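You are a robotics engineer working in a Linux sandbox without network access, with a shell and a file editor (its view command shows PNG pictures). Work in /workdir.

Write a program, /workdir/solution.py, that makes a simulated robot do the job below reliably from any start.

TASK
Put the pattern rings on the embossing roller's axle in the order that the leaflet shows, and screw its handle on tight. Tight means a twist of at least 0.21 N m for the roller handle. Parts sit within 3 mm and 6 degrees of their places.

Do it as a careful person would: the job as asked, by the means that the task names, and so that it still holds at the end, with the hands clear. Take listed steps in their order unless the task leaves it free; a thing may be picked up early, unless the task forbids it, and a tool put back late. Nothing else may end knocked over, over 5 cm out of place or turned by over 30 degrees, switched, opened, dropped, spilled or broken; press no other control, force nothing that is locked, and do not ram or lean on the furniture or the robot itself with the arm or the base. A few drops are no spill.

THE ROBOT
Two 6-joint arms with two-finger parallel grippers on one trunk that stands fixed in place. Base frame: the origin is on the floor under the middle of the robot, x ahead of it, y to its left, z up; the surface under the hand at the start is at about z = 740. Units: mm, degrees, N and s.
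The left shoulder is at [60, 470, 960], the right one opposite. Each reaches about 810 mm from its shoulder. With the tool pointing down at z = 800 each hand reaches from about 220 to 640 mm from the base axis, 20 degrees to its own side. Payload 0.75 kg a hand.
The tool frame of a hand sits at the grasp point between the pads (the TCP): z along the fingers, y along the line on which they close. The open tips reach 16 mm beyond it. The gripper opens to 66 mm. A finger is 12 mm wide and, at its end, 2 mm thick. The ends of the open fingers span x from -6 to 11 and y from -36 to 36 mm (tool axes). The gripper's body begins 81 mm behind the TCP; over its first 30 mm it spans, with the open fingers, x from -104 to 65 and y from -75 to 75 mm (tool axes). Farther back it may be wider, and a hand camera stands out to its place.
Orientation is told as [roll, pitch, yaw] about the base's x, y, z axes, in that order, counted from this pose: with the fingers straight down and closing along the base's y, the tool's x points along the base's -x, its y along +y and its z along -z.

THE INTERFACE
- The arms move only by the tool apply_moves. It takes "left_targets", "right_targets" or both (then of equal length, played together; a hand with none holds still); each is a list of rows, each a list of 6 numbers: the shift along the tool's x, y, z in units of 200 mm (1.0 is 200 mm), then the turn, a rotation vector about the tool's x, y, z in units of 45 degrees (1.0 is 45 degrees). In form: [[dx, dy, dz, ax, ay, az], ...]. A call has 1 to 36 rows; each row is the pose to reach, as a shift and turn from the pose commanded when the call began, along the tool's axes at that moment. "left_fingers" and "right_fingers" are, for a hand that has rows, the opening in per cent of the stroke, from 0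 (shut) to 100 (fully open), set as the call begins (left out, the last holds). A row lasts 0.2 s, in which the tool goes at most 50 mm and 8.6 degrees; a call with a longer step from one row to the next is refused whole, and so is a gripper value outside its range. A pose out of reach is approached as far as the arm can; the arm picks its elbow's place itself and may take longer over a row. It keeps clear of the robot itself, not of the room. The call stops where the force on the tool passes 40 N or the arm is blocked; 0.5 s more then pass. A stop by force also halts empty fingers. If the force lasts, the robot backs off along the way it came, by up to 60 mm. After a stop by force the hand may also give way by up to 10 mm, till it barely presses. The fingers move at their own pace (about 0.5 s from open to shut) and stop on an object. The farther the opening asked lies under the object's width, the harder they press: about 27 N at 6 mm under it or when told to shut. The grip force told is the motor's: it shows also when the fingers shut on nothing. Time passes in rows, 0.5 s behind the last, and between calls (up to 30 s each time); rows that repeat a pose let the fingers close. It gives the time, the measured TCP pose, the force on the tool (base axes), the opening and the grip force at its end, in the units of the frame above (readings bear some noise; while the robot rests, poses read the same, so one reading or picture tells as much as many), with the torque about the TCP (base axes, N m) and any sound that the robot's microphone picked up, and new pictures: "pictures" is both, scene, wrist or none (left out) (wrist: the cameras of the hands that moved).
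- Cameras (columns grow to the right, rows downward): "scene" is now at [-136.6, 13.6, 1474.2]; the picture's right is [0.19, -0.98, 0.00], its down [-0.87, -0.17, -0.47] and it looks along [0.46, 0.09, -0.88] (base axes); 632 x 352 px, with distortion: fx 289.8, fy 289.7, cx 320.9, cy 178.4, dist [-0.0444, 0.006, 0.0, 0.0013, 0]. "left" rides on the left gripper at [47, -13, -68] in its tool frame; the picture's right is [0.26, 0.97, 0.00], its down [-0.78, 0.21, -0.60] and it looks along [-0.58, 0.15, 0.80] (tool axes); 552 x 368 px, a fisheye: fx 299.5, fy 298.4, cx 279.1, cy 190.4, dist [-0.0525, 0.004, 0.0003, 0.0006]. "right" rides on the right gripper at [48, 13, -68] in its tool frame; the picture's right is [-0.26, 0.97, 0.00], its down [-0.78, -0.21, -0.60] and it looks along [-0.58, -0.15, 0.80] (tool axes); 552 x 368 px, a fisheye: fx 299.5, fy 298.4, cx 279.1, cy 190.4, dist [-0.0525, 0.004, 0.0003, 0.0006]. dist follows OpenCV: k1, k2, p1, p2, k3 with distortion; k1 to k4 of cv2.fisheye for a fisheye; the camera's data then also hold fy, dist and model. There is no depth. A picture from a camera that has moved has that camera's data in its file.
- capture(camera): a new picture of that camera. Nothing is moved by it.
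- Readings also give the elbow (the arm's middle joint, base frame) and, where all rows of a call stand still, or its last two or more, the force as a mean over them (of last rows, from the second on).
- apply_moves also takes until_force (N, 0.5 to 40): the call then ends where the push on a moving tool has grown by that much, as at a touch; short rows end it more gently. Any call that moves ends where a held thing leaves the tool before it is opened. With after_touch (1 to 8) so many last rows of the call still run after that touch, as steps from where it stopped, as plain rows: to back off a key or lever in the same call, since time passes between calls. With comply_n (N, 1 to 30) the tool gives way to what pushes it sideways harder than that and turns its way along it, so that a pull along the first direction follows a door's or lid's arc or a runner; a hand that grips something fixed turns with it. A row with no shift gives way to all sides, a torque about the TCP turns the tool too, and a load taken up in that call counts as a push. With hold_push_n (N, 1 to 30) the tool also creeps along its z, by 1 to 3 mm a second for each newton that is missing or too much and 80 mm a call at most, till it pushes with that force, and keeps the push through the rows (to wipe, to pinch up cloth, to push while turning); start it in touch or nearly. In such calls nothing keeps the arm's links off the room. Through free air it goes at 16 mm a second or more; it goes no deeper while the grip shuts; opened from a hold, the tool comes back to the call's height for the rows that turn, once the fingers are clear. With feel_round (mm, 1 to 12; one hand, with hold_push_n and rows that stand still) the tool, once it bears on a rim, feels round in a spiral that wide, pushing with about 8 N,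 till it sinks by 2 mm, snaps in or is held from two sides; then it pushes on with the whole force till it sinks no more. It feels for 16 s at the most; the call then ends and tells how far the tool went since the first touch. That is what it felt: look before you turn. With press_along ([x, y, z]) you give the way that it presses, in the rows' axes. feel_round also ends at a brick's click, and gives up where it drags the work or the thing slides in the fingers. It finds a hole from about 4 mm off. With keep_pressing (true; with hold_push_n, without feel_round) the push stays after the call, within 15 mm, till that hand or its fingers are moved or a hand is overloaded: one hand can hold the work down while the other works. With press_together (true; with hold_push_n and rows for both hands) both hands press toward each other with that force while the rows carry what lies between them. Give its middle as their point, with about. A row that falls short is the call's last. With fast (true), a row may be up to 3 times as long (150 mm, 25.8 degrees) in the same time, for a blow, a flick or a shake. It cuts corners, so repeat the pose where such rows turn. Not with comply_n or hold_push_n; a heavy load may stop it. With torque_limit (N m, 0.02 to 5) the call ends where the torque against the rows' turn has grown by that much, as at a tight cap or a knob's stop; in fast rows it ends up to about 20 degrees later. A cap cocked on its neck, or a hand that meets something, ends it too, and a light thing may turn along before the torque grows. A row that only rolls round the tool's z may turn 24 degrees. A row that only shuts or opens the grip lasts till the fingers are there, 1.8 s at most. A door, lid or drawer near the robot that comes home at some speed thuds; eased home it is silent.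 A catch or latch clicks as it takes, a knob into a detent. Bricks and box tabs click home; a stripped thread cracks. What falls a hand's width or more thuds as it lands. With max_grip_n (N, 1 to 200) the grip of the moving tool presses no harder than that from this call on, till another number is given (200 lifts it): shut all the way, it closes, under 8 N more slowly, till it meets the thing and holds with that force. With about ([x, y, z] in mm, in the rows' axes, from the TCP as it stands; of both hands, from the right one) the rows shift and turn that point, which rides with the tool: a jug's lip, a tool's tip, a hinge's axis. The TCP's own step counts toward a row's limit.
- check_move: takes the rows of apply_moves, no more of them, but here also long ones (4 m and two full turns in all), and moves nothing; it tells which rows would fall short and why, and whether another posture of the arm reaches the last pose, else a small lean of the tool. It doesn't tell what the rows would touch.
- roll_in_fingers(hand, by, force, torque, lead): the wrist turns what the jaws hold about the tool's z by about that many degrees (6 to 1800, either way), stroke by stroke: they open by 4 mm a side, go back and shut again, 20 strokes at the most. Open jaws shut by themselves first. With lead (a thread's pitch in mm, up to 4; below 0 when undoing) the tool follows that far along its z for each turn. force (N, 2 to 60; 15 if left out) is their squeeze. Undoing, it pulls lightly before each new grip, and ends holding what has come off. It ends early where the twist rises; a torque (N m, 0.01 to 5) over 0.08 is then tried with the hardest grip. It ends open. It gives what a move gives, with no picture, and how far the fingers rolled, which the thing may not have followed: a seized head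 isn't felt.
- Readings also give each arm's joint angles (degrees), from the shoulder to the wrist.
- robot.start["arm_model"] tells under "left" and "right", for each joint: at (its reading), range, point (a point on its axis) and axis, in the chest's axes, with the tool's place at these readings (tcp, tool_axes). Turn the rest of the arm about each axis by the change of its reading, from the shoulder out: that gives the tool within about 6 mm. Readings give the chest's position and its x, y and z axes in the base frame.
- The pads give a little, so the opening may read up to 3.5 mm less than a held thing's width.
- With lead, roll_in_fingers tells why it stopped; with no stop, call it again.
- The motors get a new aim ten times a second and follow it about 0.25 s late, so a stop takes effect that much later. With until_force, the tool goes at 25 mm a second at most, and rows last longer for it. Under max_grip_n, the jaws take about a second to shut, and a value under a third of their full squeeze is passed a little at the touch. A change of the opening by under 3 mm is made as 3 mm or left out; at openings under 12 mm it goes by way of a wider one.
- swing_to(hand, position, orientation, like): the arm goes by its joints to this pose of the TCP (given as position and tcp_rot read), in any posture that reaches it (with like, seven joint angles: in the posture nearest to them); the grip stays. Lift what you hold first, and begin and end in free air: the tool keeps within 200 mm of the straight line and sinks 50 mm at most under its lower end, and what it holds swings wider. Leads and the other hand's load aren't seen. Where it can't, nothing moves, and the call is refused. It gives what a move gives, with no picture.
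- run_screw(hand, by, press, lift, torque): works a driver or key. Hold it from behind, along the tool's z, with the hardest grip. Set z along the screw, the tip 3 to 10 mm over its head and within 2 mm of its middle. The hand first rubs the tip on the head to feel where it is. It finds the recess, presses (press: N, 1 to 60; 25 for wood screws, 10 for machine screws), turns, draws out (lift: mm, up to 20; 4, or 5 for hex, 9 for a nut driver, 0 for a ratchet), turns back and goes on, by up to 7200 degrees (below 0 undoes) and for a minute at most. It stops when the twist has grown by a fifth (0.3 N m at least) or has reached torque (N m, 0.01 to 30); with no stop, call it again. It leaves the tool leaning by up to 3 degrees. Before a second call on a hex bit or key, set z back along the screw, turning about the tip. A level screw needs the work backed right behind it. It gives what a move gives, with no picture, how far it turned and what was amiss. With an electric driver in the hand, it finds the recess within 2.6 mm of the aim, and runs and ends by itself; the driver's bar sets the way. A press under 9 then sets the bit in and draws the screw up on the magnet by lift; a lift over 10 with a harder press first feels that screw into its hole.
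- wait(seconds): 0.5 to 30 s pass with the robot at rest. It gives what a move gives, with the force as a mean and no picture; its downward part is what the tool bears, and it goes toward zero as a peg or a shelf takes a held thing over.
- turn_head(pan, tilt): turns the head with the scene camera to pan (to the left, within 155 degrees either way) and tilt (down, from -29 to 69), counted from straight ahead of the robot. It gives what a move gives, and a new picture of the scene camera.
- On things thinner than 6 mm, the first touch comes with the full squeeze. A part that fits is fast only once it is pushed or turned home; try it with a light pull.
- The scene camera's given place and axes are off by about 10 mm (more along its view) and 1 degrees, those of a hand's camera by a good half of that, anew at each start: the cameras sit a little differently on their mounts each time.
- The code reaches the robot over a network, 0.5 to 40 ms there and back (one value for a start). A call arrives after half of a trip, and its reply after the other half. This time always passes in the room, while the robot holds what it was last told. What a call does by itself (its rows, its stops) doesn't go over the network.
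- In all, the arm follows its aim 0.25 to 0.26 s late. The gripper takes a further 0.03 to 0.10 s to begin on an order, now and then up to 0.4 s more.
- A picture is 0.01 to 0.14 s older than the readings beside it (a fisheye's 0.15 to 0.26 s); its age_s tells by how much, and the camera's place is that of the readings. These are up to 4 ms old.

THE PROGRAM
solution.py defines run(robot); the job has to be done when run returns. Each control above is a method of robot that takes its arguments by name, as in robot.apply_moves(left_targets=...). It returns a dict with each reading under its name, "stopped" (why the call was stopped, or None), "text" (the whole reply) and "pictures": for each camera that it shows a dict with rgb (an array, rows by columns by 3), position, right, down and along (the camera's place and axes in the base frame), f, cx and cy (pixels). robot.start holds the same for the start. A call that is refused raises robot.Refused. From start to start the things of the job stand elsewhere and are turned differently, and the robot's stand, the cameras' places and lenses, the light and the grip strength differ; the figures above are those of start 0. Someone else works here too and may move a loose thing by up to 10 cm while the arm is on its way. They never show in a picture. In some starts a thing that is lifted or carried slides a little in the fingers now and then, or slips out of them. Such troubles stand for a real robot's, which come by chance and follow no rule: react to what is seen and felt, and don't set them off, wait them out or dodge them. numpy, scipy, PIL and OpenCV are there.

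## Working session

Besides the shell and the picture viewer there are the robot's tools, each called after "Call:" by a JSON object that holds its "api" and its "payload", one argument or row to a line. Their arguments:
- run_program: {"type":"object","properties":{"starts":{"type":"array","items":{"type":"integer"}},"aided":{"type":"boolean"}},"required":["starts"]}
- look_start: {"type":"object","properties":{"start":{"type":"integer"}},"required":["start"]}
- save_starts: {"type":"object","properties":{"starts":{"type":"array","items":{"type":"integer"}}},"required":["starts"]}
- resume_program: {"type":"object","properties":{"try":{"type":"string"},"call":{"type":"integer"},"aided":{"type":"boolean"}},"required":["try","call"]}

Start 0 reads:
clock: 0.0
left_position: [351.5, 18.6, 1003.4]
left_tcp_rot: [0.9, 0.5, -0.3]
left_wrist_force: [0.5, -0.5, 1.1]
left_moment: [-0.02, -0.01, -0.01]
left_gripper_width: 65.9
left_grip_force: 0.1
left_joint angles: [57.1, 42.9, 0.0, 34.8, 0.0, 103.3, 56.8]
left_elbow: [194.1, 262.0, 1139.1]
right_position: [283.3, -211.8, 1119.9]
right_tcp_rot: [-0.6, 0.4, 0.2]
right_wrist_force: [0.0, -0.3, -0.3]
right_moment: [-0.01, -0.02, -0.01]
right_gripper_width: 65.9
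right_grip_force: 0.0
right_joint angles: [49.2, -1.9, 0.0, 80.8, 0.0, 101.9, 49.0]
right_elbow: [92.1, -433.2, 1262.0]
chest position: [-0.1, -0.0, 959.8]
chest axes: [[1.0, 0.0, 0.0], [0.0, 1.0, 0.0], [0.0, 0.0, 1.0]]
head pan, tilt: [10.9, 61.8]
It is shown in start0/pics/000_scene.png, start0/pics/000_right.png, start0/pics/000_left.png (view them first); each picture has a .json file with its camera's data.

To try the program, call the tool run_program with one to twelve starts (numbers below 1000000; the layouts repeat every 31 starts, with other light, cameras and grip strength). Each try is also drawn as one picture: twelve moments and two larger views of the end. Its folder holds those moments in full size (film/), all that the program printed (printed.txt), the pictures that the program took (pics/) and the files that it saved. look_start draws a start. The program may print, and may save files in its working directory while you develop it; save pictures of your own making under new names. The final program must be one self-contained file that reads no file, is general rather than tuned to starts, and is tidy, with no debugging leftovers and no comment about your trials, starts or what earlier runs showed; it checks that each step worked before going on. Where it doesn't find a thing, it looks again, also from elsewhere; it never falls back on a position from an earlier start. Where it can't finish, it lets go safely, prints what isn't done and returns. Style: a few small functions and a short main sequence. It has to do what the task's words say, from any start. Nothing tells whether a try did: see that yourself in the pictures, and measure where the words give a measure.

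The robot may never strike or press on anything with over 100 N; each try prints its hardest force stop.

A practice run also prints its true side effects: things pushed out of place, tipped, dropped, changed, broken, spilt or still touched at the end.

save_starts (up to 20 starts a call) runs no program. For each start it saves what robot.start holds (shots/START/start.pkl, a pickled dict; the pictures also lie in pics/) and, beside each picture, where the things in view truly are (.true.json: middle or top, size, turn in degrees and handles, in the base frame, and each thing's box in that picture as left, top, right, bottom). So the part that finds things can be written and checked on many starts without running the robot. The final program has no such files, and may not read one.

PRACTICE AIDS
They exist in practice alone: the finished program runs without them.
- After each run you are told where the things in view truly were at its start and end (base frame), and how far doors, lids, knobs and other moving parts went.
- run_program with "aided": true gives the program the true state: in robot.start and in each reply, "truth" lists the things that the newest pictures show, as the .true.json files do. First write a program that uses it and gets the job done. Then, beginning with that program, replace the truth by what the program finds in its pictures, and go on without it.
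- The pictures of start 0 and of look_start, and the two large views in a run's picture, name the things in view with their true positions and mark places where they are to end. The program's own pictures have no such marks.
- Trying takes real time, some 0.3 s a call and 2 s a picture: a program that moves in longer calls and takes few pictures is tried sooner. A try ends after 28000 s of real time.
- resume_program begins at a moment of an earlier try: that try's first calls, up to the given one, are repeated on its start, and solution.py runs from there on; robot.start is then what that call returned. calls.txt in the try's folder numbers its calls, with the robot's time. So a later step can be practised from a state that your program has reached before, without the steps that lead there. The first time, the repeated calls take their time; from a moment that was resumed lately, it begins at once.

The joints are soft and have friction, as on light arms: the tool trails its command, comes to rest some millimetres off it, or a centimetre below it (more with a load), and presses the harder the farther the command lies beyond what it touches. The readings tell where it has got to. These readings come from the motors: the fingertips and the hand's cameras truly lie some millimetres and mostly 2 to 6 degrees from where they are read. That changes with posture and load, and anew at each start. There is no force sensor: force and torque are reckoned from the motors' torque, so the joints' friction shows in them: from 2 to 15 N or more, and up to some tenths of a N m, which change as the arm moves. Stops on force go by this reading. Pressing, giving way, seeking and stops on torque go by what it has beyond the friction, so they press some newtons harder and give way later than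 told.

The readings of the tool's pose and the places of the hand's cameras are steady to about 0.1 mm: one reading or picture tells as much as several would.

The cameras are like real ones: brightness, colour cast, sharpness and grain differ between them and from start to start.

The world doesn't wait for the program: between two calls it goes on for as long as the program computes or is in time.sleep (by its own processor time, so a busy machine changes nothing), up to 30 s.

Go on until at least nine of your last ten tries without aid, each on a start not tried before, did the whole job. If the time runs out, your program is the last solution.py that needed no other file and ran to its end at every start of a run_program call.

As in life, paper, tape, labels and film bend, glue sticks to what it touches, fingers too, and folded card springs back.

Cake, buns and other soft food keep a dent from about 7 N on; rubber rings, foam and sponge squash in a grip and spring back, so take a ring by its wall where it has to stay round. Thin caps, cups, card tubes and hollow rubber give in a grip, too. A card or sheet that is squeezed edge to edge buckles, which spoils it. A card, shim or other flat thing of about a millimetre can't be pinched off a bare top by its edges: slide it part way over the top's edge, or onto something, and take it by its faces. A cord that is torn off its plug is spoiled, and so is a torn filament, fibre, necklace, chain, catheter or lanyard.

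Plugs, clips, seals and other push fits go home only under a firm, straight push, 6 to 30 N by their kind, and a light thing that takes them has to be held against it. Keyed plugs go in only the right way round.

```bash
cd /workdir; ls -laR . | head -50; cat start0/pics/*.json; nproc; free -g; python3 -c "import cv2, scipy, numpy; print(cv2.__version__, scipy.__version__, numpy.__version__)"; pip list 2>/dev/null
```

```text
.:
total 16
drwxr-xr-x  4 agent agent 4096 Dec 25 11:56 .
drwxr-xr-x 22 root  root  4096 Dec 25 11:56 ..
drwxr-xr-x  2 agent agent 4096 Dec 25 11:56 pics
drwxr-xr-x  3 agent agent 4096 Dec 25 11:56 start0

./pics:
total 8
drwxr-xr-x 2 agent agent 4096 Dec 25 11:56 .
drwxr-xr-x 4 agent agent 4096 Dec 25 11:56 ..

./start0:
total 12
drwxr-xr-x 3 agent agent 4096 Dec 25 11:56 .
drwxr-xr-x 4 agent agent 4096 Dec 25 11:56 ..
drwxr-xr-x 2 agent agent 4096 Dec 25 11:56 pics

./start0/pics:
total 940
drwxr-xr-x 2 agent agent   4096 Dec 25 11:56 .
drwxr-xr-x 3 agent agent   4096 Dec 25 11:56 ..
-rw-r--r-- 1 agent agent    268 Jan  1  1970 000_left.json
-rw-r--r-- 1 agent agent 341916 Jan  1  1970 000_left.png
-rw-r--r-- 1 agent agent    272 Jan  1  1970 000_right.json
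-rw-r--r-- 1 agent agent 288223 Jan  1  1970 000_right.png
-rw-r--r-- 1 agent agent    269 Jan  1  1970 000_scene.json
-rw-r--r-- 1 agent agent 303647 Jan  1  1970 000_scene.png
{"position": [305.5, 4.6, 1071.5], "right": [-0.2502, 0.968, 0.0163], "down": [0.7824, 0.1922, 0.5924], "along": [0.5704, 0.1611, -0.8054], "f": 299.5, "cx": 279.1, "cy": 190.4, "fy": 298.4, "dist": [-0.0525, 0.004, 0.0003, 0.0006], "model": "fisheye", "age_s": 0.222}{"position": [234.9, -198.8, 1187.2], "right": [0.2532, 0.9673, -0.0131], "down": [0.7808, -0.1964, 0.5931], "along": [0.5712, -0.1604, -0.805], "f": 299.5, "cx": 279.1, "cy": 190.4, "fy": 298.4, "dist": [-0.0525, 0.004, 0.0003, 0.0006], "model": "fisheye", "age_s": 0.19}{"position": [-136.6, 13.6, 1474.2], "right": [0.1895, -0.9819, 0.0], "down": [-0.8651, -0.1669, -0.473], "along": [0.4644, 0.0896, -0.8811], "f": 289.8, "cx": 320.9, "cy": 178.4, "fy": 289.7, "dist": [-0.0444, 0.006, 0.0, 0.0013, 0], "model": "radial", "age_s": 0.039}2
               total        used        free      shared  buff/cache   available
Mem:               3           0           3           0           0           3
Swap:              0           0           0
4.12.0 1.16.1 2.3.5
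```

View /workdir/start0/pics/000_scene.png

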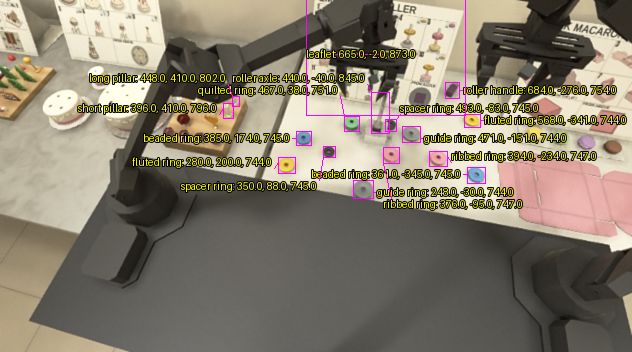

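View /workdir/start0/pics/000_left.png

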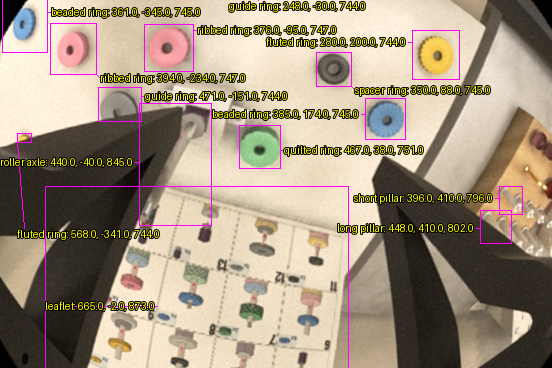

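View /workdir/start0/pics/000_right.png

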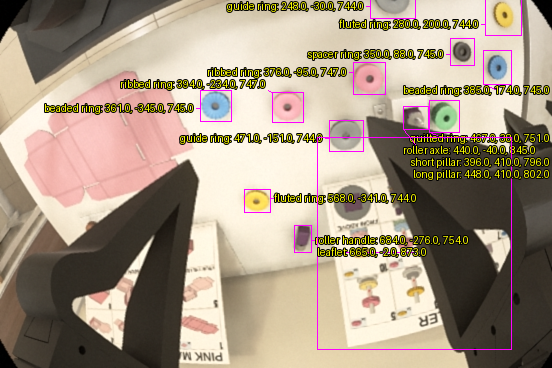

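Call:
{"api": "save_starts", "payload": {
  "starts": [0,1,2,3,4,5,6,7,8,9,10,11]
}}

```text
shots/0: start.pkl, pics/000_scene.true.json, pics/000_right.true.json, pics/000_left.true.json
shots/1: start.pkl, pics/000_scene.true.json, pics/000_right.true.json, pics/000_left.true.json
shots/2: start.pkl, pics/000_scene.true.json, pics/000_right.true.json, pics/000_left.true.json
shots/3: start.pkl, pics/000_scene.true.json, pics/000_right.true.json, pics/000_left.true.json
shots/4: start.pkl, pics/000_scene.true.json, pics/000_right.true.json, pics/000_left.true.json
shots/5: start.pkl, pics/000_scene.true.json, pics/000_right.true.json, pics/000_left.true.json
shots/6: start.pkl, pics/000_scene.true.json, pics/000_right.true.json, pics/000_left.true.json
shots/7: start.pkl, pics/000_scene.true.json, pics/000_right.true.json, pics/000_left.true.json
shots/8: start.pkl, pics/000_scene.true.json, pics/000_right.true.json, pics/000_left.true.json
shots/9: start.pkl, pics/000_scene.true.json, pics/000_right.true.json, pics/000_left.true.json
shots/10: start.pkl, pics/000_scene.true.json, pics/000_right.true.json, pics/000_left.true.json
shots/11: start.pkl, pics/000_scene.true.json, pics/000_right.true.json, pics/000_left.true.json
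```

Call:
{"api": "look_start", "payload": {
  "start": 1
}}

```text
clock: 0.0
left_position: [275.1, 88.7, 1071.0]
left_tcp_rot: [0.7, 0.4, -0.2]
left_wrist_force: [-0.4, 0.2, -0.5]
left_moment: [0.01, 0.01, -0.01]
left_gripper_width: 66.0
left_grip_force: 0.0
left_joint angles: [60.6, 16.8, 0.0, 65.4, 0.0, 98.6, 60.3]
left_elbow: [130.0, 345.0, 1229.9]
right_position: [329.7, -125.0, 1041.2]
right_tcp_rot: [-0.6, 0.4, 0.3]
right_wrist_force: [0.2, 0.6, 0.4]
right_moment: [-0.05, 0.02, -0.02]
right_gripper_width: 66.0
right_grip_force: 0.1
right_joint angles: [52.0, 16.1, 0.0, 72.1, 0.0, 92.5, 51.7]
right_elbow: [147.1, -359.1, 1232.0]
chest position: [-0.1, -0.1, 959.8]
chest axes: [[1.0, 0.0004, 0.0], [-0.0004, 1.0, 0.0], [0.0, 0.0, 1.0]]
head pan, tilt: [-15.3, 49.3]
pictures: runs/002_start1/pics/000_scene.png, runs/002_start1/pics/000_right.png, runs/002_start1/pics/000_left.png
```

```bash
cd /workdir; ls -R shots/0; cat shots/0/pics/000_scene.true.json; echo; python3 -c "
import pickle
s=pickle.load(open('shots/0/start.pkl','rb'))
for k,v in s.items():
    if k=='pictures':
        for c,p in v.items(): print(c,{a:(b if a!='rgb' else b.shape) for a,b in p.items()})
    else: print(k,repr(v))
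"
```

```text
shots/0:
pics
start.pkl

shots/0/pics:
000_left.json
000_left.png
000_left.true.json
000_right.json
000_right.png
000_right.true.json
000_scene.json
000_scene.png
000_scene.true.json
{"time_s": 0.0, "things": [{"name": "guide ring", "centre": [248.0, -30.0, 744.0], "size": [56.0, 56.0, 9.0], "yaw": 56.0, "tilt": 0, "foot_top_z": [740.0, 749.0], "box": [353, 180, 373, 198]}, {"name": "spacer ring", "centre": [493.0, -83.0, 745.0], "size": [36.0, 36.0, 10.0], "yaw": -19.0, "tilt": 0, "foot_top_z": [740.0, 750.0], "box": [385, 119, 396, 131]}, {"name": "fluted ring", "centre": [280.0, 200.0, 744.0], "size": [50.0, 50.0, 9.0], "yaw": 54.0, "tilt": 0, "foot_top_z": [740.0, 749.0], "box": [278, 157, 295, 173]}, {"name": "ribbed ring", "centre": [394.0, -234.0, 747.0], "size": [48.0, 48.0, 15.0], "yaw": -13.0, "tilt": 0, "foot_top_z": [740.0, 755.0], "box": [429, 151, 447, 166]}, {"name": "beaded ring", "centre": [385.0, 174.0, 745.0], "size": [50.0, 50.0, 10.0], "yaw": -168.0, "tilt": 0, "foot_top_z": [740.0, 750.0], "box": [296, 131, 311, 145]}, {"name": "quilted ring", "centre": [467.0, 38.0, 751.0], "size": [48.0, 48.0, 22.0], "yaw": -54.0, "tilt": 0, "foot_top_z": [740.0, 762.0], "box": [344, 116, 359, 131]}, {"name": "beaded ring", "centre": [361.0, -345.0, 745.0], "size": [50.0, 50.0, 10.0], "yaw": -17.0, "tilt": 0, "foot_top_z": [740.0, 750.0], "box": [467, 167, 485, 183]}, {"name": "ribbed ring", "centre": [376.0, -95.0, 747.0], "size": [48.0, 48.0, 15.0], "yaw": 56.0, "tilt": 0, "foot_top_z": [740.0, 755.0], "box": [383, 147, 399, 163]}, {"name": "fluted ring", "centre": [568.0, -341.0, 744.0], "size": [50.0, 50.0, 9.0], "yaw": -38.0, "tilt": 0, "foot_top_z": [740.0, 749.0], "box": [464, 114, 480, 127]}, {"name": "spacer ring", "centre": [350.0, 88.0, 745.0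], "size": [36.0, 36.0, 10.0], "yaw": 90.0, "tilt": 0, "foot_top_z": [740.0, 750.0], "box": [323, 146, 335, 157]}, {"name": "guide ring", "centre": [471.0, -151.0, 744.0], "size": [56.0, 56.0, 9.0], "yaw": -90.0, "tilt": 0, "foot_top_z": [740.0, 749.0], "box": [402, 126, 420, 142]}, {"name": "roller handle", "centre": [684.0, -276.0, 754.0], "size": [28.0, 28.0, 54.0], "yaw": 156.0, "tilt": 92, "foot_top_z": [739.0, 768.0], "box": [445, 82, 459, 98]}, {"name": "roller axle", "centre": [440.0, -40.0, 845.0], "size": [28.0, 28.0, 194.0], "yaw": -90.0, "tilt": 0, "foot_top_z": [748.0, 942.0], "box": [371, 92, 389, 133]}, {"name": "leaflet", "centre": [665.0, -2.0, 873.0], "size": [420.0, 193.0, 265.0], "yaw": -91.0, "tilt": 0, "foot_top_z": [740.0, 1005.0], "box": [306, -9, 465, 115]}, {"name": "short pillar", "centre": [396.0, 410.0, 796.0], "size": [17.0, 17.0, 77.0], "yaw": -90.0, "tilt": 0, "foot_top_z": [758.0, 835.0], "box": [223, 103, 233, 118]}, {"name": "long pillar", "centre": [448.0, 410.0, 802.0], "size": [20.0, 20.0, 105.0], "yaw": -90.0, "tilt": 0, "foot_top_z": [750.0, 855.0], "box": [232, 96, 239, 106]}]}
stopped None
text 'clock: 0.0\nleft_position: [351.5, 18.6, 1003.4]\nleft_tcp_rot: [0.9, 0.5, -0.3]\nleft_wrist_force: [0.5, -0.5, 1.1]\nleft_moment: [-0.02, -0.01, -0.01]\nleft_gripper_width: 65.9\nleft_grip_force: 0.1\nleft_joint angles: [57.1, 42.9, 0.0, 34.8, 0.0, 103.3, 56.8]\nleft_elbow: [194.1, 262.0, 1139.1]\nright_position: [283.3, -211.8, 1119.9]\nright_tcp_rot: [-0.6, 0.4, 0.2]\nright_wrist_force: [0.0, -0.3, -0.3]\nright_moment: [-0.01, -0.02, -0.01]\nright_gripper_width: 65.9\nright_grip_force: 0.0\nright_joint angles: [49.2, -1.9, 0.0, 80.8, 0.0, 101.9, 49.0]\nright_elbow: [92.1, -433.2, 1262.0]\nchest position: [-0.1, -0.0, 959.8]\nchest axes: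 [[1.0, 0.0, 0.0], [0.0, 1.0, 0.0], [0.0, 0.0, 1.0]]\nhead pan, tilt: [10.9, 61.8]'
clock 0.0
left_position [351.5, 18.6, 1003.4]
left_tcp_rot [0.9, 0.5, -0.3]
left_wrist_force [0.5, -0.5, 1.1]
left_moment [-0.02, -0.01, -0.01]
left_gripper_width 65.9
left_grip_force 0.1
left_joint angles [57.1, 42.9, 0.0, 34.8, 0.0, 103.3, 56.8]
left_elbow [194.1, 262.0, 1139.1]
right_position [283.3, -211.8, 1119.9]
right_tcp_rot [-0.6, 0.4, 0.2]
right_wrist_force [0.0, -0.3, -0.3]
right_moment [-0.01, -0.02, -0.01]
right_gripper_width 65.9
right_grip_force 0.0
right_joint angles [49.2, -1.9, 0.0, 80.8, 0.0, 101.9, 49.0]
right_elbow [92.1, -433.2, 1262.0]
chest position [-0.1, -0.0, 959.8]
chest axes [[1.0, 0.0, 0.0], [0.0, 1.0, 0.0], [0.0, 0.0, 1.0]]
head pan, tilt [10.9, 61.8]
scene {'position': array([-136.6,   13.6, 1474.2]), 'right': array([ 0.1895, -0.9819,  0.    ]), 'down': array([-0.8651, -0.1669, -0.473 ]), 'along': array([ 0.4644,  0.0896, -0.8811]), 'f': 289.8, 'cx': 320.9, 'cy': 178.4, 'fy': 289.7, 'dist': array([-0.0444,  0.006 ,  0.    ,  0.0013,  0.    ]), 'model': 'radial', 'age_s': 0.039, 'rgb': (352, 632, 3)}
right {'position': array([ 234.9, -198.8, 1187.2]), 'right': array([ 0.2532,  0.9673, -0.0131]), 'down': array([ 0.7808, -0.1964,  0.5931]), 'along': array([ 0.5712, -0.1604, -0.805 ]), 'f': 299.5, 'cx': 279.1, 'cy': 190.4, 'fy': 298.4, 'dist': array([-0.0525,  0.004 ,  0.0003,  0.0006]), 'model': 'fisheye', 'age_s': 0.19, 'rgb': (368, 552, 3)}
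left {'position': array([ 305.5,    4.6, 1071.5]), 'right': array([-0.2502,  0.968 ,  0.0163]), 'down': array([0.7824, 0.1922, 0.5924]), 'along': array([ 0.5704,  0.1611, -0.8054]), 'f': 299.5, 'cx': 279.1, 'cy': 190.4, 'fy': 298.4, 'dist': array([-0.0525,  0.004 ,  0.0003,  0.0006]), 'model': 'fisheye', 'age_s': 0.222, 'rgb': (368, 552, 3)}
arm_model {'left': {'at': [57.15, 42.9, 0.0, 34.84, 0.0, 103.33, 56.79], 'range': [[-175.0, 175.0], [-104.0, 70.0], [0.0, 0.0], [2.0, 178.0], [-175.0, 175.0], [-105.0, 126.0], [-175.0, 175.0]], 'point': [[60.0, 470.0, -48.0], [60.0, 470.0, 0.0], [60.0, 470.0, 0.0], [194.4, 261.8, 179.2], [300.5, 97.6, 221.7], [353.5, 15.5, 242.9], [352.4, 17.2, 138.2]], 'axis': [[0.0, 0.0, -1.0], [0.8401, 0.5425, 0.0], [0.0, 0.0, 0.0], [0.8401, 0.5425, 0.0], [-0.5301, 0.8209, -0.2123], [0.8401, 0.5424, 0.0], [0.0102, -0.0158, 0.9998]], 'slides': [False, False, False, False, False, False, False], 'tcp': [351.5, 18.7, 43.2], 'tool_axes': [[-0.9999, 0.0054, 0.0095], [0.0056, 0.9999, 0.0157], [-0.0094, 0.0158, -0.9998]]}, 'right': {'at': [49.17, -1.93, 0.0, 80.83, -0.02, 101.87, 48.95], 'range': [[-175.0, 175.0], [-104.0, 70.0], [0.0, 0.0], [2.0, 178.0], [-175.0, 175.0], [-105.0, 126.0], [-175.0, 175.0]], 'point': [[60.0, -470.0, -48.1], [60.0, -470.0, 0.0], [60.0, -470.0, 0.0], [92.3, -432.6, 301.8], [220.6, -284.1, 340.3], [284.8, -209.8, 359.6], [283.9, -210.9, 254.9]], 'axis': [[0.0, 0.0, 1.0], [-0.7567, 0.6538, 0.0], [0.0, 0.0, 0.0], [-0.7567, 0.6538, 0.0], [0.6415, 0.7425, 0.1925], [-0.7567, 0.6538, -0.0003], [-0.0085, -0.0103, -0.9999]], 'slides': [False, False, False, False, False, False, False], 'tcp': [283.2, -211.9, 159.9], 'tool_axes': [[-1.0, -0.003, 0.0078], [-0.0031, 0.9999, -0.0102], [-0.0077, -0.0103, -0.9999]]}}
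```

View /workdir/runs/002_start1/pics/000_scene.png

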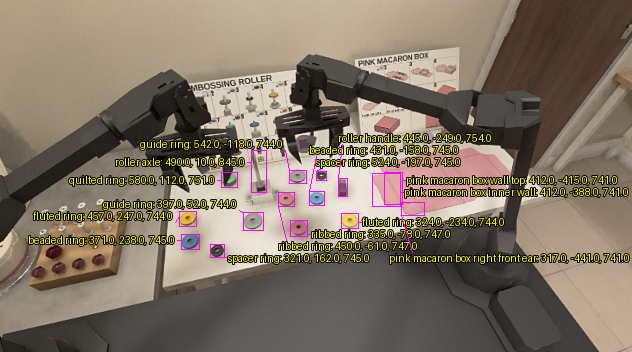

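```bash
cd /workdir; mkdir -p v; cat > show.py <<'EOF'
import sys, cv2, numpy as np
def montage(paths, out, cols=2, scale=1.0):
    ims=[cv2.imread(p) if isinstance(p,str) else p for p in paths]
    ims=[cv2.resize(i,None,fx=scale,fy=scale,interpolation=cv2.INTER_CUBIC) for i in ims]
    h=max(i.shape[0] for i in ims); w=max(i.shape[1] for i in ims)
    rows=(len(ims)+cols-1)//cols
    M=np.zeros((rows*h,cols*w,3),np.uint8)
    for k,i in enumerate(ims):
        r,c=divmod(k,cols); M[r*h:r*h+i.shape[0],c*w:c*w+i.shape[1]]=i
    cv2.imwrite(out,M)
if __name__=='__main__':
    montage(sys.argv[4:],sys.argv[1],int(sys.argv[2]),float(sys.argv[3]))
EOF
python3 show.py v/a.png 3 1 shots/{0,1,2,3,4,5,6,7,8,9,10,11}/pics/000_scene.png
python3 show.py v/b.png 1 2.5 shots/0/pics/000_left.png
python3 - <<'EOF'
import json
for s in range(12):
    T={}
    for c in ['scene','left','right']:
        for t in json.load(open(f'shots/{s}/pics/000_{c}.true.json'))['things']:
            T[(t['name'],tuple(t['centre']))]=t
    print('---',s)
    for k,t in sorted(T.items()):
        print('  ',t['name'],t['centre'],t['size'],t['yaw'],t['tilt'],t['foot_top_z'], {a:b for a,b in t.items() if a not in('name','centre','size','yaw','tilt','foot_top_z','box')} or '') if (s<3 or 'ring' not in t['name']) and ('ring' in t['name'] or 'roller' in t['name'] or 'leaflet' in t['name']) else None
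EOF
```

```text
--- 0
   beaded ring [361.0, -345.0, 745.0] [50.0, 50.0, 10.0] -17.0 0 [740.0, 750.0] 
   beaded ring [385.0, 174.0, 745.0] [50.0, 50.0, 10.0] -168.0 0 [740.0, 750.0] 
   fluted ring [280.0, 200.0, 744.0] [50.0, 50.0, 9.0] 54.0 0 [740.0, 749.0] 
   fluted ring [568.0, -341.0, 744.0] [50.0, 50.0, 9.0] -38.0 0 [740.0, 749.0] 
   guide ring [248.0, -30.0, 744.0] [56.0, 56.0, 9.0] 56.0 0 [740.0, 749.0] 
   guide ring [471.0, -151.0, 744.0] [56.0, 56.0, 9.0] -90.0 0 [740.0, 749.0] 
   leaflet [665.0, -2.0, 873.0] [420.0, 193.0, 265.0] -91.0 0 [740.0, 1005.0] 
   quilted ring [467.0, 38.0, 751.0] [48.0, 48.0, 22.0] -54.0 0 [740.0, 762.0] 
   ribbed ring [376.0, -95.0, 747.0] [48.0, 48.0, 15.0] 56.0 0 [740.0, 755.0] 
   ribbed ring [394.0, -234.0, 747.0] [48.0, 48.0, 15.0] -13.0 0 [740.0, 755.0] 
   roller axle [440.0, -40.0, 845.0] [28.0, 28.0, 194.0] -90.0 0 [748.0, 942.0] 
   roller handle [684.0, -276.0, 754.0] [28.0, 28.0, 54.0] 156.0 92 [739.0, 768.0] 
   spacer ring [350.0, 88.0, 745.0] [36.0, 36.0, 10.0] 90.0 0 [740.0, 750.0] 
   spacer ring [493.0, -83.0, 745.0] [36.0, 36.0, 10.0] -19.0 0 [740.0, 750.0] 
--- 1
   beaded ring [371.0, 238.0, 745.0] [50.0, 50.0, 10.0] 40.0 0 [740.0, 750.0] 
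   beaded ring [431.0, -158.0, 745.0] [50.0, 50.0, 10.0] 76.0 0 [740.0, 750.0] 
   fluted ring [324.0, -234.0, 744.0] [50.0, 50.0, 9.0] -6.0 0 [740.0, 749.0] 
   fluted ring [457.0, 247.0, 744.0] [50.0, 50.0, 9.0] -3.0 0 [740.0, 749.0] 
   guide ring [397.0, 52.0, 744.0] [56.0, 56.0, 9.0] 86.0 0 [740.0, 749.0] 
   guide ring [542.0, -118.0, 744.0] [56.0, 56.0, 9.0] -53.0 0 [740.0, 749.0] 
   quilted ring [580.0, 112.0, 751.0] [48.0, 48.0, 22.0] -149.0 0 [740.0, 762.0] 
   ribbed ring [335.0, -78.0, 747.0] [48.0, 48.0, 15.0] 36.0 0 [740.0, 755.0] 
   ribbed ring [450.0, -61.0, 747.0] [48.0, 48.0, 15.0] 92.0 0 [740.0, 755.0] 
   roller axle [490.0, 10.0, 845.0] [28.0, 28.0, 194.0] -90.0 0 [748.0, 942.0] 
   roller handle [445.0, -249.0, 754.0] [28.0, 28.0, 54.0] 165.0 92 [739.0, 768.0] 
   spacer ring [321.0, 162.0, 745.0] [36.0, 36.0, 10.0] 138.0 0 [740.0, 750.0] 
   spacer ring [524.0, -197.0, 745.0] [36.0, 36.0, 10.0] 78.0 0 [740.0, 750.0] 
--- 2
   beaded ring [587.0, 265.0, 745.0] [50.0, 50.0, 10.0] -21.0 0 [740.0, 750.0] 
   beaded ring [594.0, -84.0, 745.0] [50.0, 50.0, 10.0] 64.0 0 [740.0, 750.0] 
   fluted ring [414.0, 147.0, 744.0] [50.0, 50.0, 9.0] -162.0 0 [740.0, 749.0] 
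   fluted ring [612.0, 33.0, 744.0] [50.0, 50.0, 9.0] 95.0 0 [740.0, 749.0] 
   guide ring [335.0, 230.0, 744.0] [56.0, 56.0, 9.0] 3.0 0 [740.0, 749.0] 
   guide ring [701.0, -226.0, 744.0] [56.0, 56.0, 9.0] 16.0 0 [740.0, 749.0] 
   quilted ring [569.0, 164.0, 751.0] [48.0, 48.0, 22.0] -80.0 0 [740.0, 762.0] 
   ribbed ring [328.0, 71.0, 747.0] [48.0, 48.0, 15.0] -81.0 0 [740.0, 755.0] 
   ribbed ring [496.0, 250.0, 747.0] [48.0, 48.0, 15.0] 166.0 0 [740.0, 755.0] 
   roller axle [540.0, 60.0, 845.0] [28.0, 28.0, 194.0] -90.0 0 [748.0, 942.0] 
   roller handle [377.0, -175.0, 754.0] [28.0, 28.0, 54.0] -10.0 92 [739.0, 768.0] 
   spacer ring [454.0, 26.0, 745.0] [36.0, 36.0, 10.0] -38.0 0 [740.0, 750.0] 
   spacer ring [463.0, -92.0, 745.0] [36.0, 36.0, 10.0] -27.0 0 [740.0, 750.0] 
--- 3
   roller axle [490.0, 10.0, 845.0] [28.0, 28.0, 194.0] -90.0 0 [748.0, 942.0] 
   roller handle [531.0, -121.0, 754.0] [28.0, 28.0, 54.0] -32.0 92 [739.0, 768.0] 
--- 4
   roller axle [490.0, -90.0, 845.0] [28.0, 28.0, 194.0] -90.0 0 [748.0, 942.0] 
   roller handle [577.0, -231.0, 754.0] [28.0, 28.0, 54.0] -49.0 92 [739.0, 768.0] 
--- 5
   roller axle [440.0, 60.0, 845.0] [28.0, 28.0, 194.0] -90.0 0 [748.0, 942.0] 
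   roller handle [450.0, -270.0, 754.0] [28.0, 28.0, 54.0] -60.0 92 [739.0, 768.0] 
--- 6
   roller axle [440.0, -40.0, 845.0] [28.0, 28.0, 194.0] -90.0 0 [748.0, 942.0] 
   roller handle [386.0, -226.0, 754.0] [28.0, 28.0, 54.0] 17.0 92 [739.0, 768.0] 
--- 7
   roller axle [490.0, -40.0, 845.0] [28.0, 28.0, 194.0] -90.0 0 [748.0, 942.0] 
   roller handle [531.0, 67.0, 754.0] [28.0, 28.0, 54.0] 165.0 92 [739.0, 768.0] 
--- 8
   roller axle [540.0, 10.0, 845.0] [28.0, 28.0, 194.0] -90.0 0 [748.0, 942.0] 
   roller handle [471.0, -84.0, 754.0] [28.0, 28.0, 54.0] 180.0 92 [739.0, 768.0] 
--- 9
   roller axle [490.0, -40.0, 845.0] [28.0, 28.0, 194.0] -90.0 0 [748.0, 942.0] 
   roller handle [457.0, 42.0, 754.0] [28.0, 28.0, 54.0] 37.0 92 [739.0, 768.0] 
--- 10
   roller axle [440.0, 10.0, 845.0] [28.0, 28.0, 194.0] -90.0 0 [748.0, 942.0] 
   roller handle [321.0, -219.0, 754.0] [28.0, 28.0, 54.0] 93.0 92 [739.0, 768.0] 
--- 11
   roller axle [540.0, 10.0, 845.0] [28.0, 28.0, 194.0] -90.0 0 [748.0, 942.0] 
   roller handle [520.0, 140.0, 754.0] [28.0, 28.0, 54.0] 79.0 92 [739.0, 768.0] 
```

View /workdir/v/a.png

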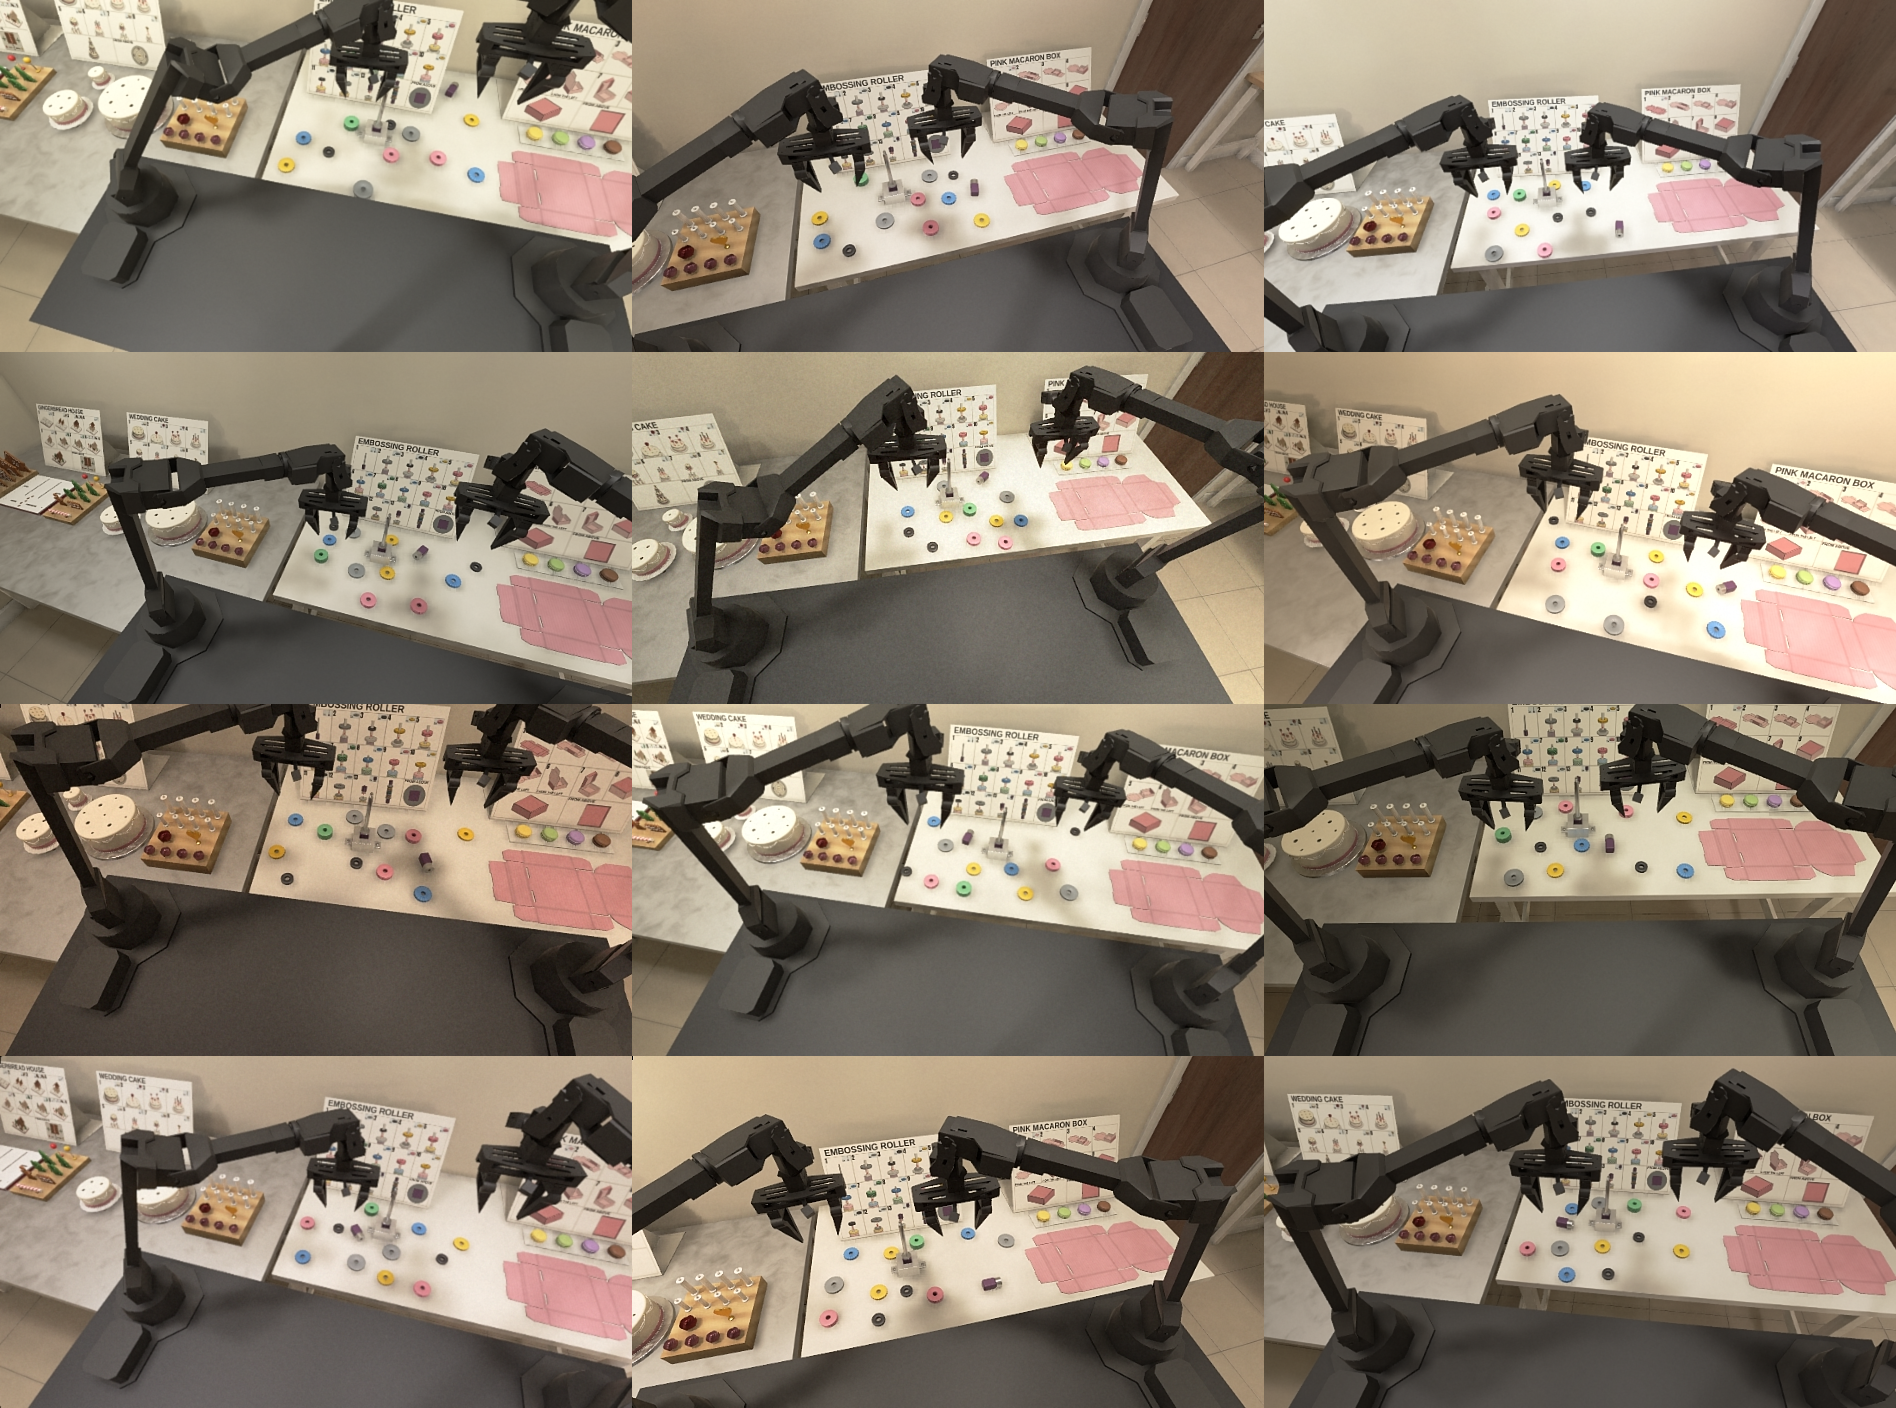

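View /workdir/v/b.png

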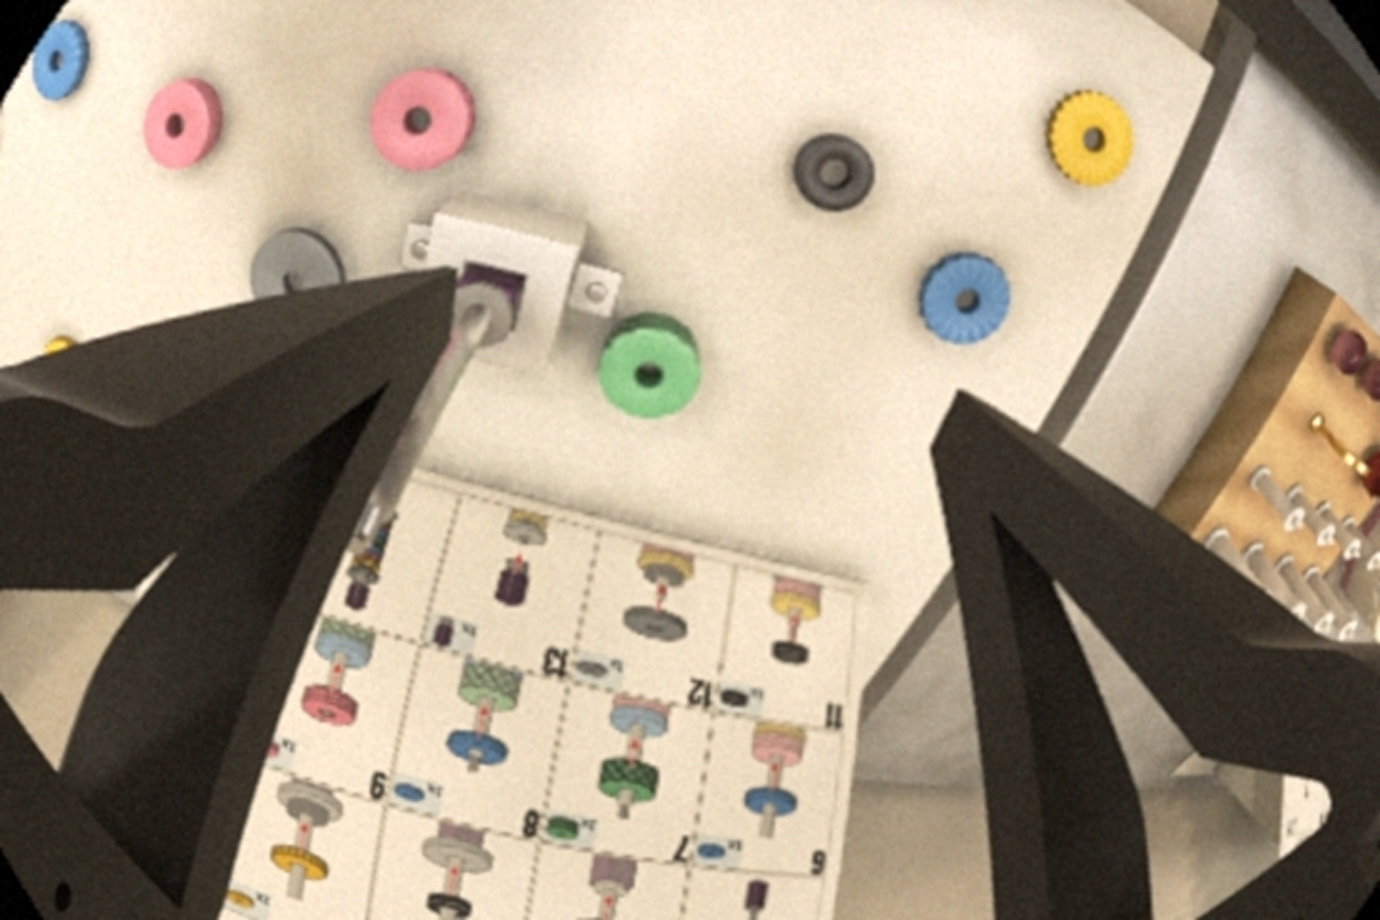

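Call:
{"api": "save_starts", "payload": {
  "starts": [12,13,14,15,16,17,18,19,20,21,22,23,24,25,26,27,28,29,30]
}}

```text
shots/12: start.pkl, pics/000_scene.true.json, pics/000_right.true.json, pics/000_left.true.json
shots/13: start.pkl, pics/000_scene.true.json, pics/000_right.true.json, pics/000_left.true.json
shots/14: start.pkl, pics/000_scene.true.json, pics/000_right.true.json, pics/000_left.true.json
shots/15: start.pkl, pics/000_scene.true.json, pics/000_right.true.json, pics/000_left.true.json
shots/16: start.pkl, pics/000_scene.true.json, pics/000_right.true.json, pics/000_left.true.json
shots/17: start.pkl, pics/000_scene.true.json, pics/000_right.true.json, pics/000_left.true.json
shots/18: start.pkl, pics/000_scene.true.json, pics/000_right.true.json, pics/000_left.true.json
shots/19: start.pkl, pics/000_scene.true.json, pics/000_right.true.json, pics/000_left.true.json
shots/20: start.pkl, pics/000_scene.true.json, pics/000_right.true.json, pics/000_left.true.json
shots/21: start.pkl, pics/000_scene.true.json, pics/000_right.true.json, pics/000_left.true.json
shots/22: start.pkl, pics/000_scene.true.json, pics/000_right.true.json, pics/000_left.true.json
shots/23: start.pkl, pics/000_scene.true.json, pics/000_right.true.json, pics/000_left.true.json
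shots/24: start.pkl, pics/000_scene.true.json, pics/000_right.true.json, pics/000_left.true.json
shots/25: start.pkl, pics/000_scene.true.json, pics/000_right.true.json, pics/000_left.true.json
shots/26: start.pkl, pics/000_scene.true.json, pics/000_right.true.json, pics/000_left.true.json
shots/27: start.pkl, pics/000_scene.true.json, pics/000_right.true.json, pics/000_left.true.json
shots/28: start.pkl, pics/000_scene.true.json, pics/000_right.true.json, pics/000_left.true.json
shots/29: start.pkl, pics/000_scene.true.json, pics/000_right.true.json, pics/000_left.true.json
shots/30: start.pkl, pics/000_scene.true.json, pics/000_right.true.json, pics/000_left.true.json
```

```bash
cd /workdir; cat > lib0.py <<'EOF'
import numpy as np, cv2, pickle, json, time
from scipy.spatial.transform import Rotation as Rot
R0=np.diag([-1.,1,-1])
def rot(rpy): return Rot.from_euler('xyz',rpy,degrees=True).as_matrix()@R0
def rpy(R): return Rot.from_matrix(R@R0).as_euler('xyz',degrees=True)
np.set_printoptions(precision=2,suppress=True,linewidth=200)
LOG=[]
class Arm:
    def __init__(s,robot,side):
        s.robot,s.side=robot,side
        s.read(robot.start); s.cp=s.p.copy(); s.cR=s.R.copy()
    def read(s,r):
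        s.r=r
        s.p=np.array(r[s.side+'_position'],float); s.R=rot(r[s.side+'_tcp_rot'])
        s.f=np.array(r[s.side+'_wrist_force']); s.w=r[s.side+'_gripper_width']
        s.q=np.array(r[s.side+'_joint angles'])
    def rows(s,p,R,step=40,astep=8):
        d=s.cR.T@(np.array(p,float)-s.cp); a=Rot.from_matrix(s.cR.T@R).as_rotvec(degrees=True)
        n=int(max(1,np.ceil(np.linalg.norm(d)/step),np.ceil(np.linalg.norm(a)/astep)))
        return [list(np.r_[d/200,a/45]*(k+1)/n) for k in range(n)]
    def go(s,p,R=None,fingers=None,step=40,hold=0,**kw):
        R=s.cR if R is None else R
        rows=s.rows(p,R,step); rows+= [rows[-1]]*hold
        a={s.side+'_targets':rows}
        if fingers is not None: a[s.side+'_fingers']=fingers
        r=s.robot.apply_moves(**a,**kw); s.read(r)
        s.cp=np.array(p,float); s.cR=R
        print(s.side,'cmd',s.cp,rpy(R),'got',s.p,rpy(s.R),'f',s.f,'w',s.w,'q',s.q,r['stopped'])
        LOG.append(r)
        return r
def dump():
    pickle.dump(LOG,open('log.pkl','wb'))
EOF
cat > e1.py <<'EOF'
def run(robot):
    L=Arm(robot,'left'); Rr=Arm(robot,'right')
    T=robot.start['truth']
    print(T)
    things=T if isinstance(T,list) else T['things']
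    ax=[t for t in things if t['name']=='roller axle'][0]['centre']
    r=Rr.go([300,-330,1050],rot([0,0,0]))
    print(r['text']); print(r.keys())
    L.go([300,300,1050],rot([0,0,0]))
    r=robot.turn_head(pan=0,tilt=50); LOG.append(r)
    L.go([ax[0]+40,ax[1]+80,1030],rot([0,-30,0]),pictures='both')
    L.go([ax[0]+40,ax[1]-20,1030],rot([0,-30,0]),pictures='both')
    L.go([ax[0]-20,ax[1]+20,1000],rot([0,0,0]),pictures='both')
    L.go([ax[0]-80,ax[1]+20,960],rot([0,0,0]),pictures='both')
    L.go([ax[0]-80,ax[1]+20,900],rot([0,-30,0]),pictures='both')
    L.go([ax[0]-80,ax[1]+20,1030],rot([0,0,0]))
    L.go([300,300,1050],rot([0,0,0]))
    h=[t for t in things if t['name']=='roller handle'][0]['centre']
    Rr.go([h[0],h[1],1000],rot([0,0,0]),pictures='both')
    Rr.go([h[0],h[1],830],rot([0,0,0]),pictures='both')
    Rr.go([h[0],h[1],800],rot([0,0,0]),pictures='both')
    dump()
EOF
cat lib0.py e1.py > solution.py
```

```text
(no output)
```

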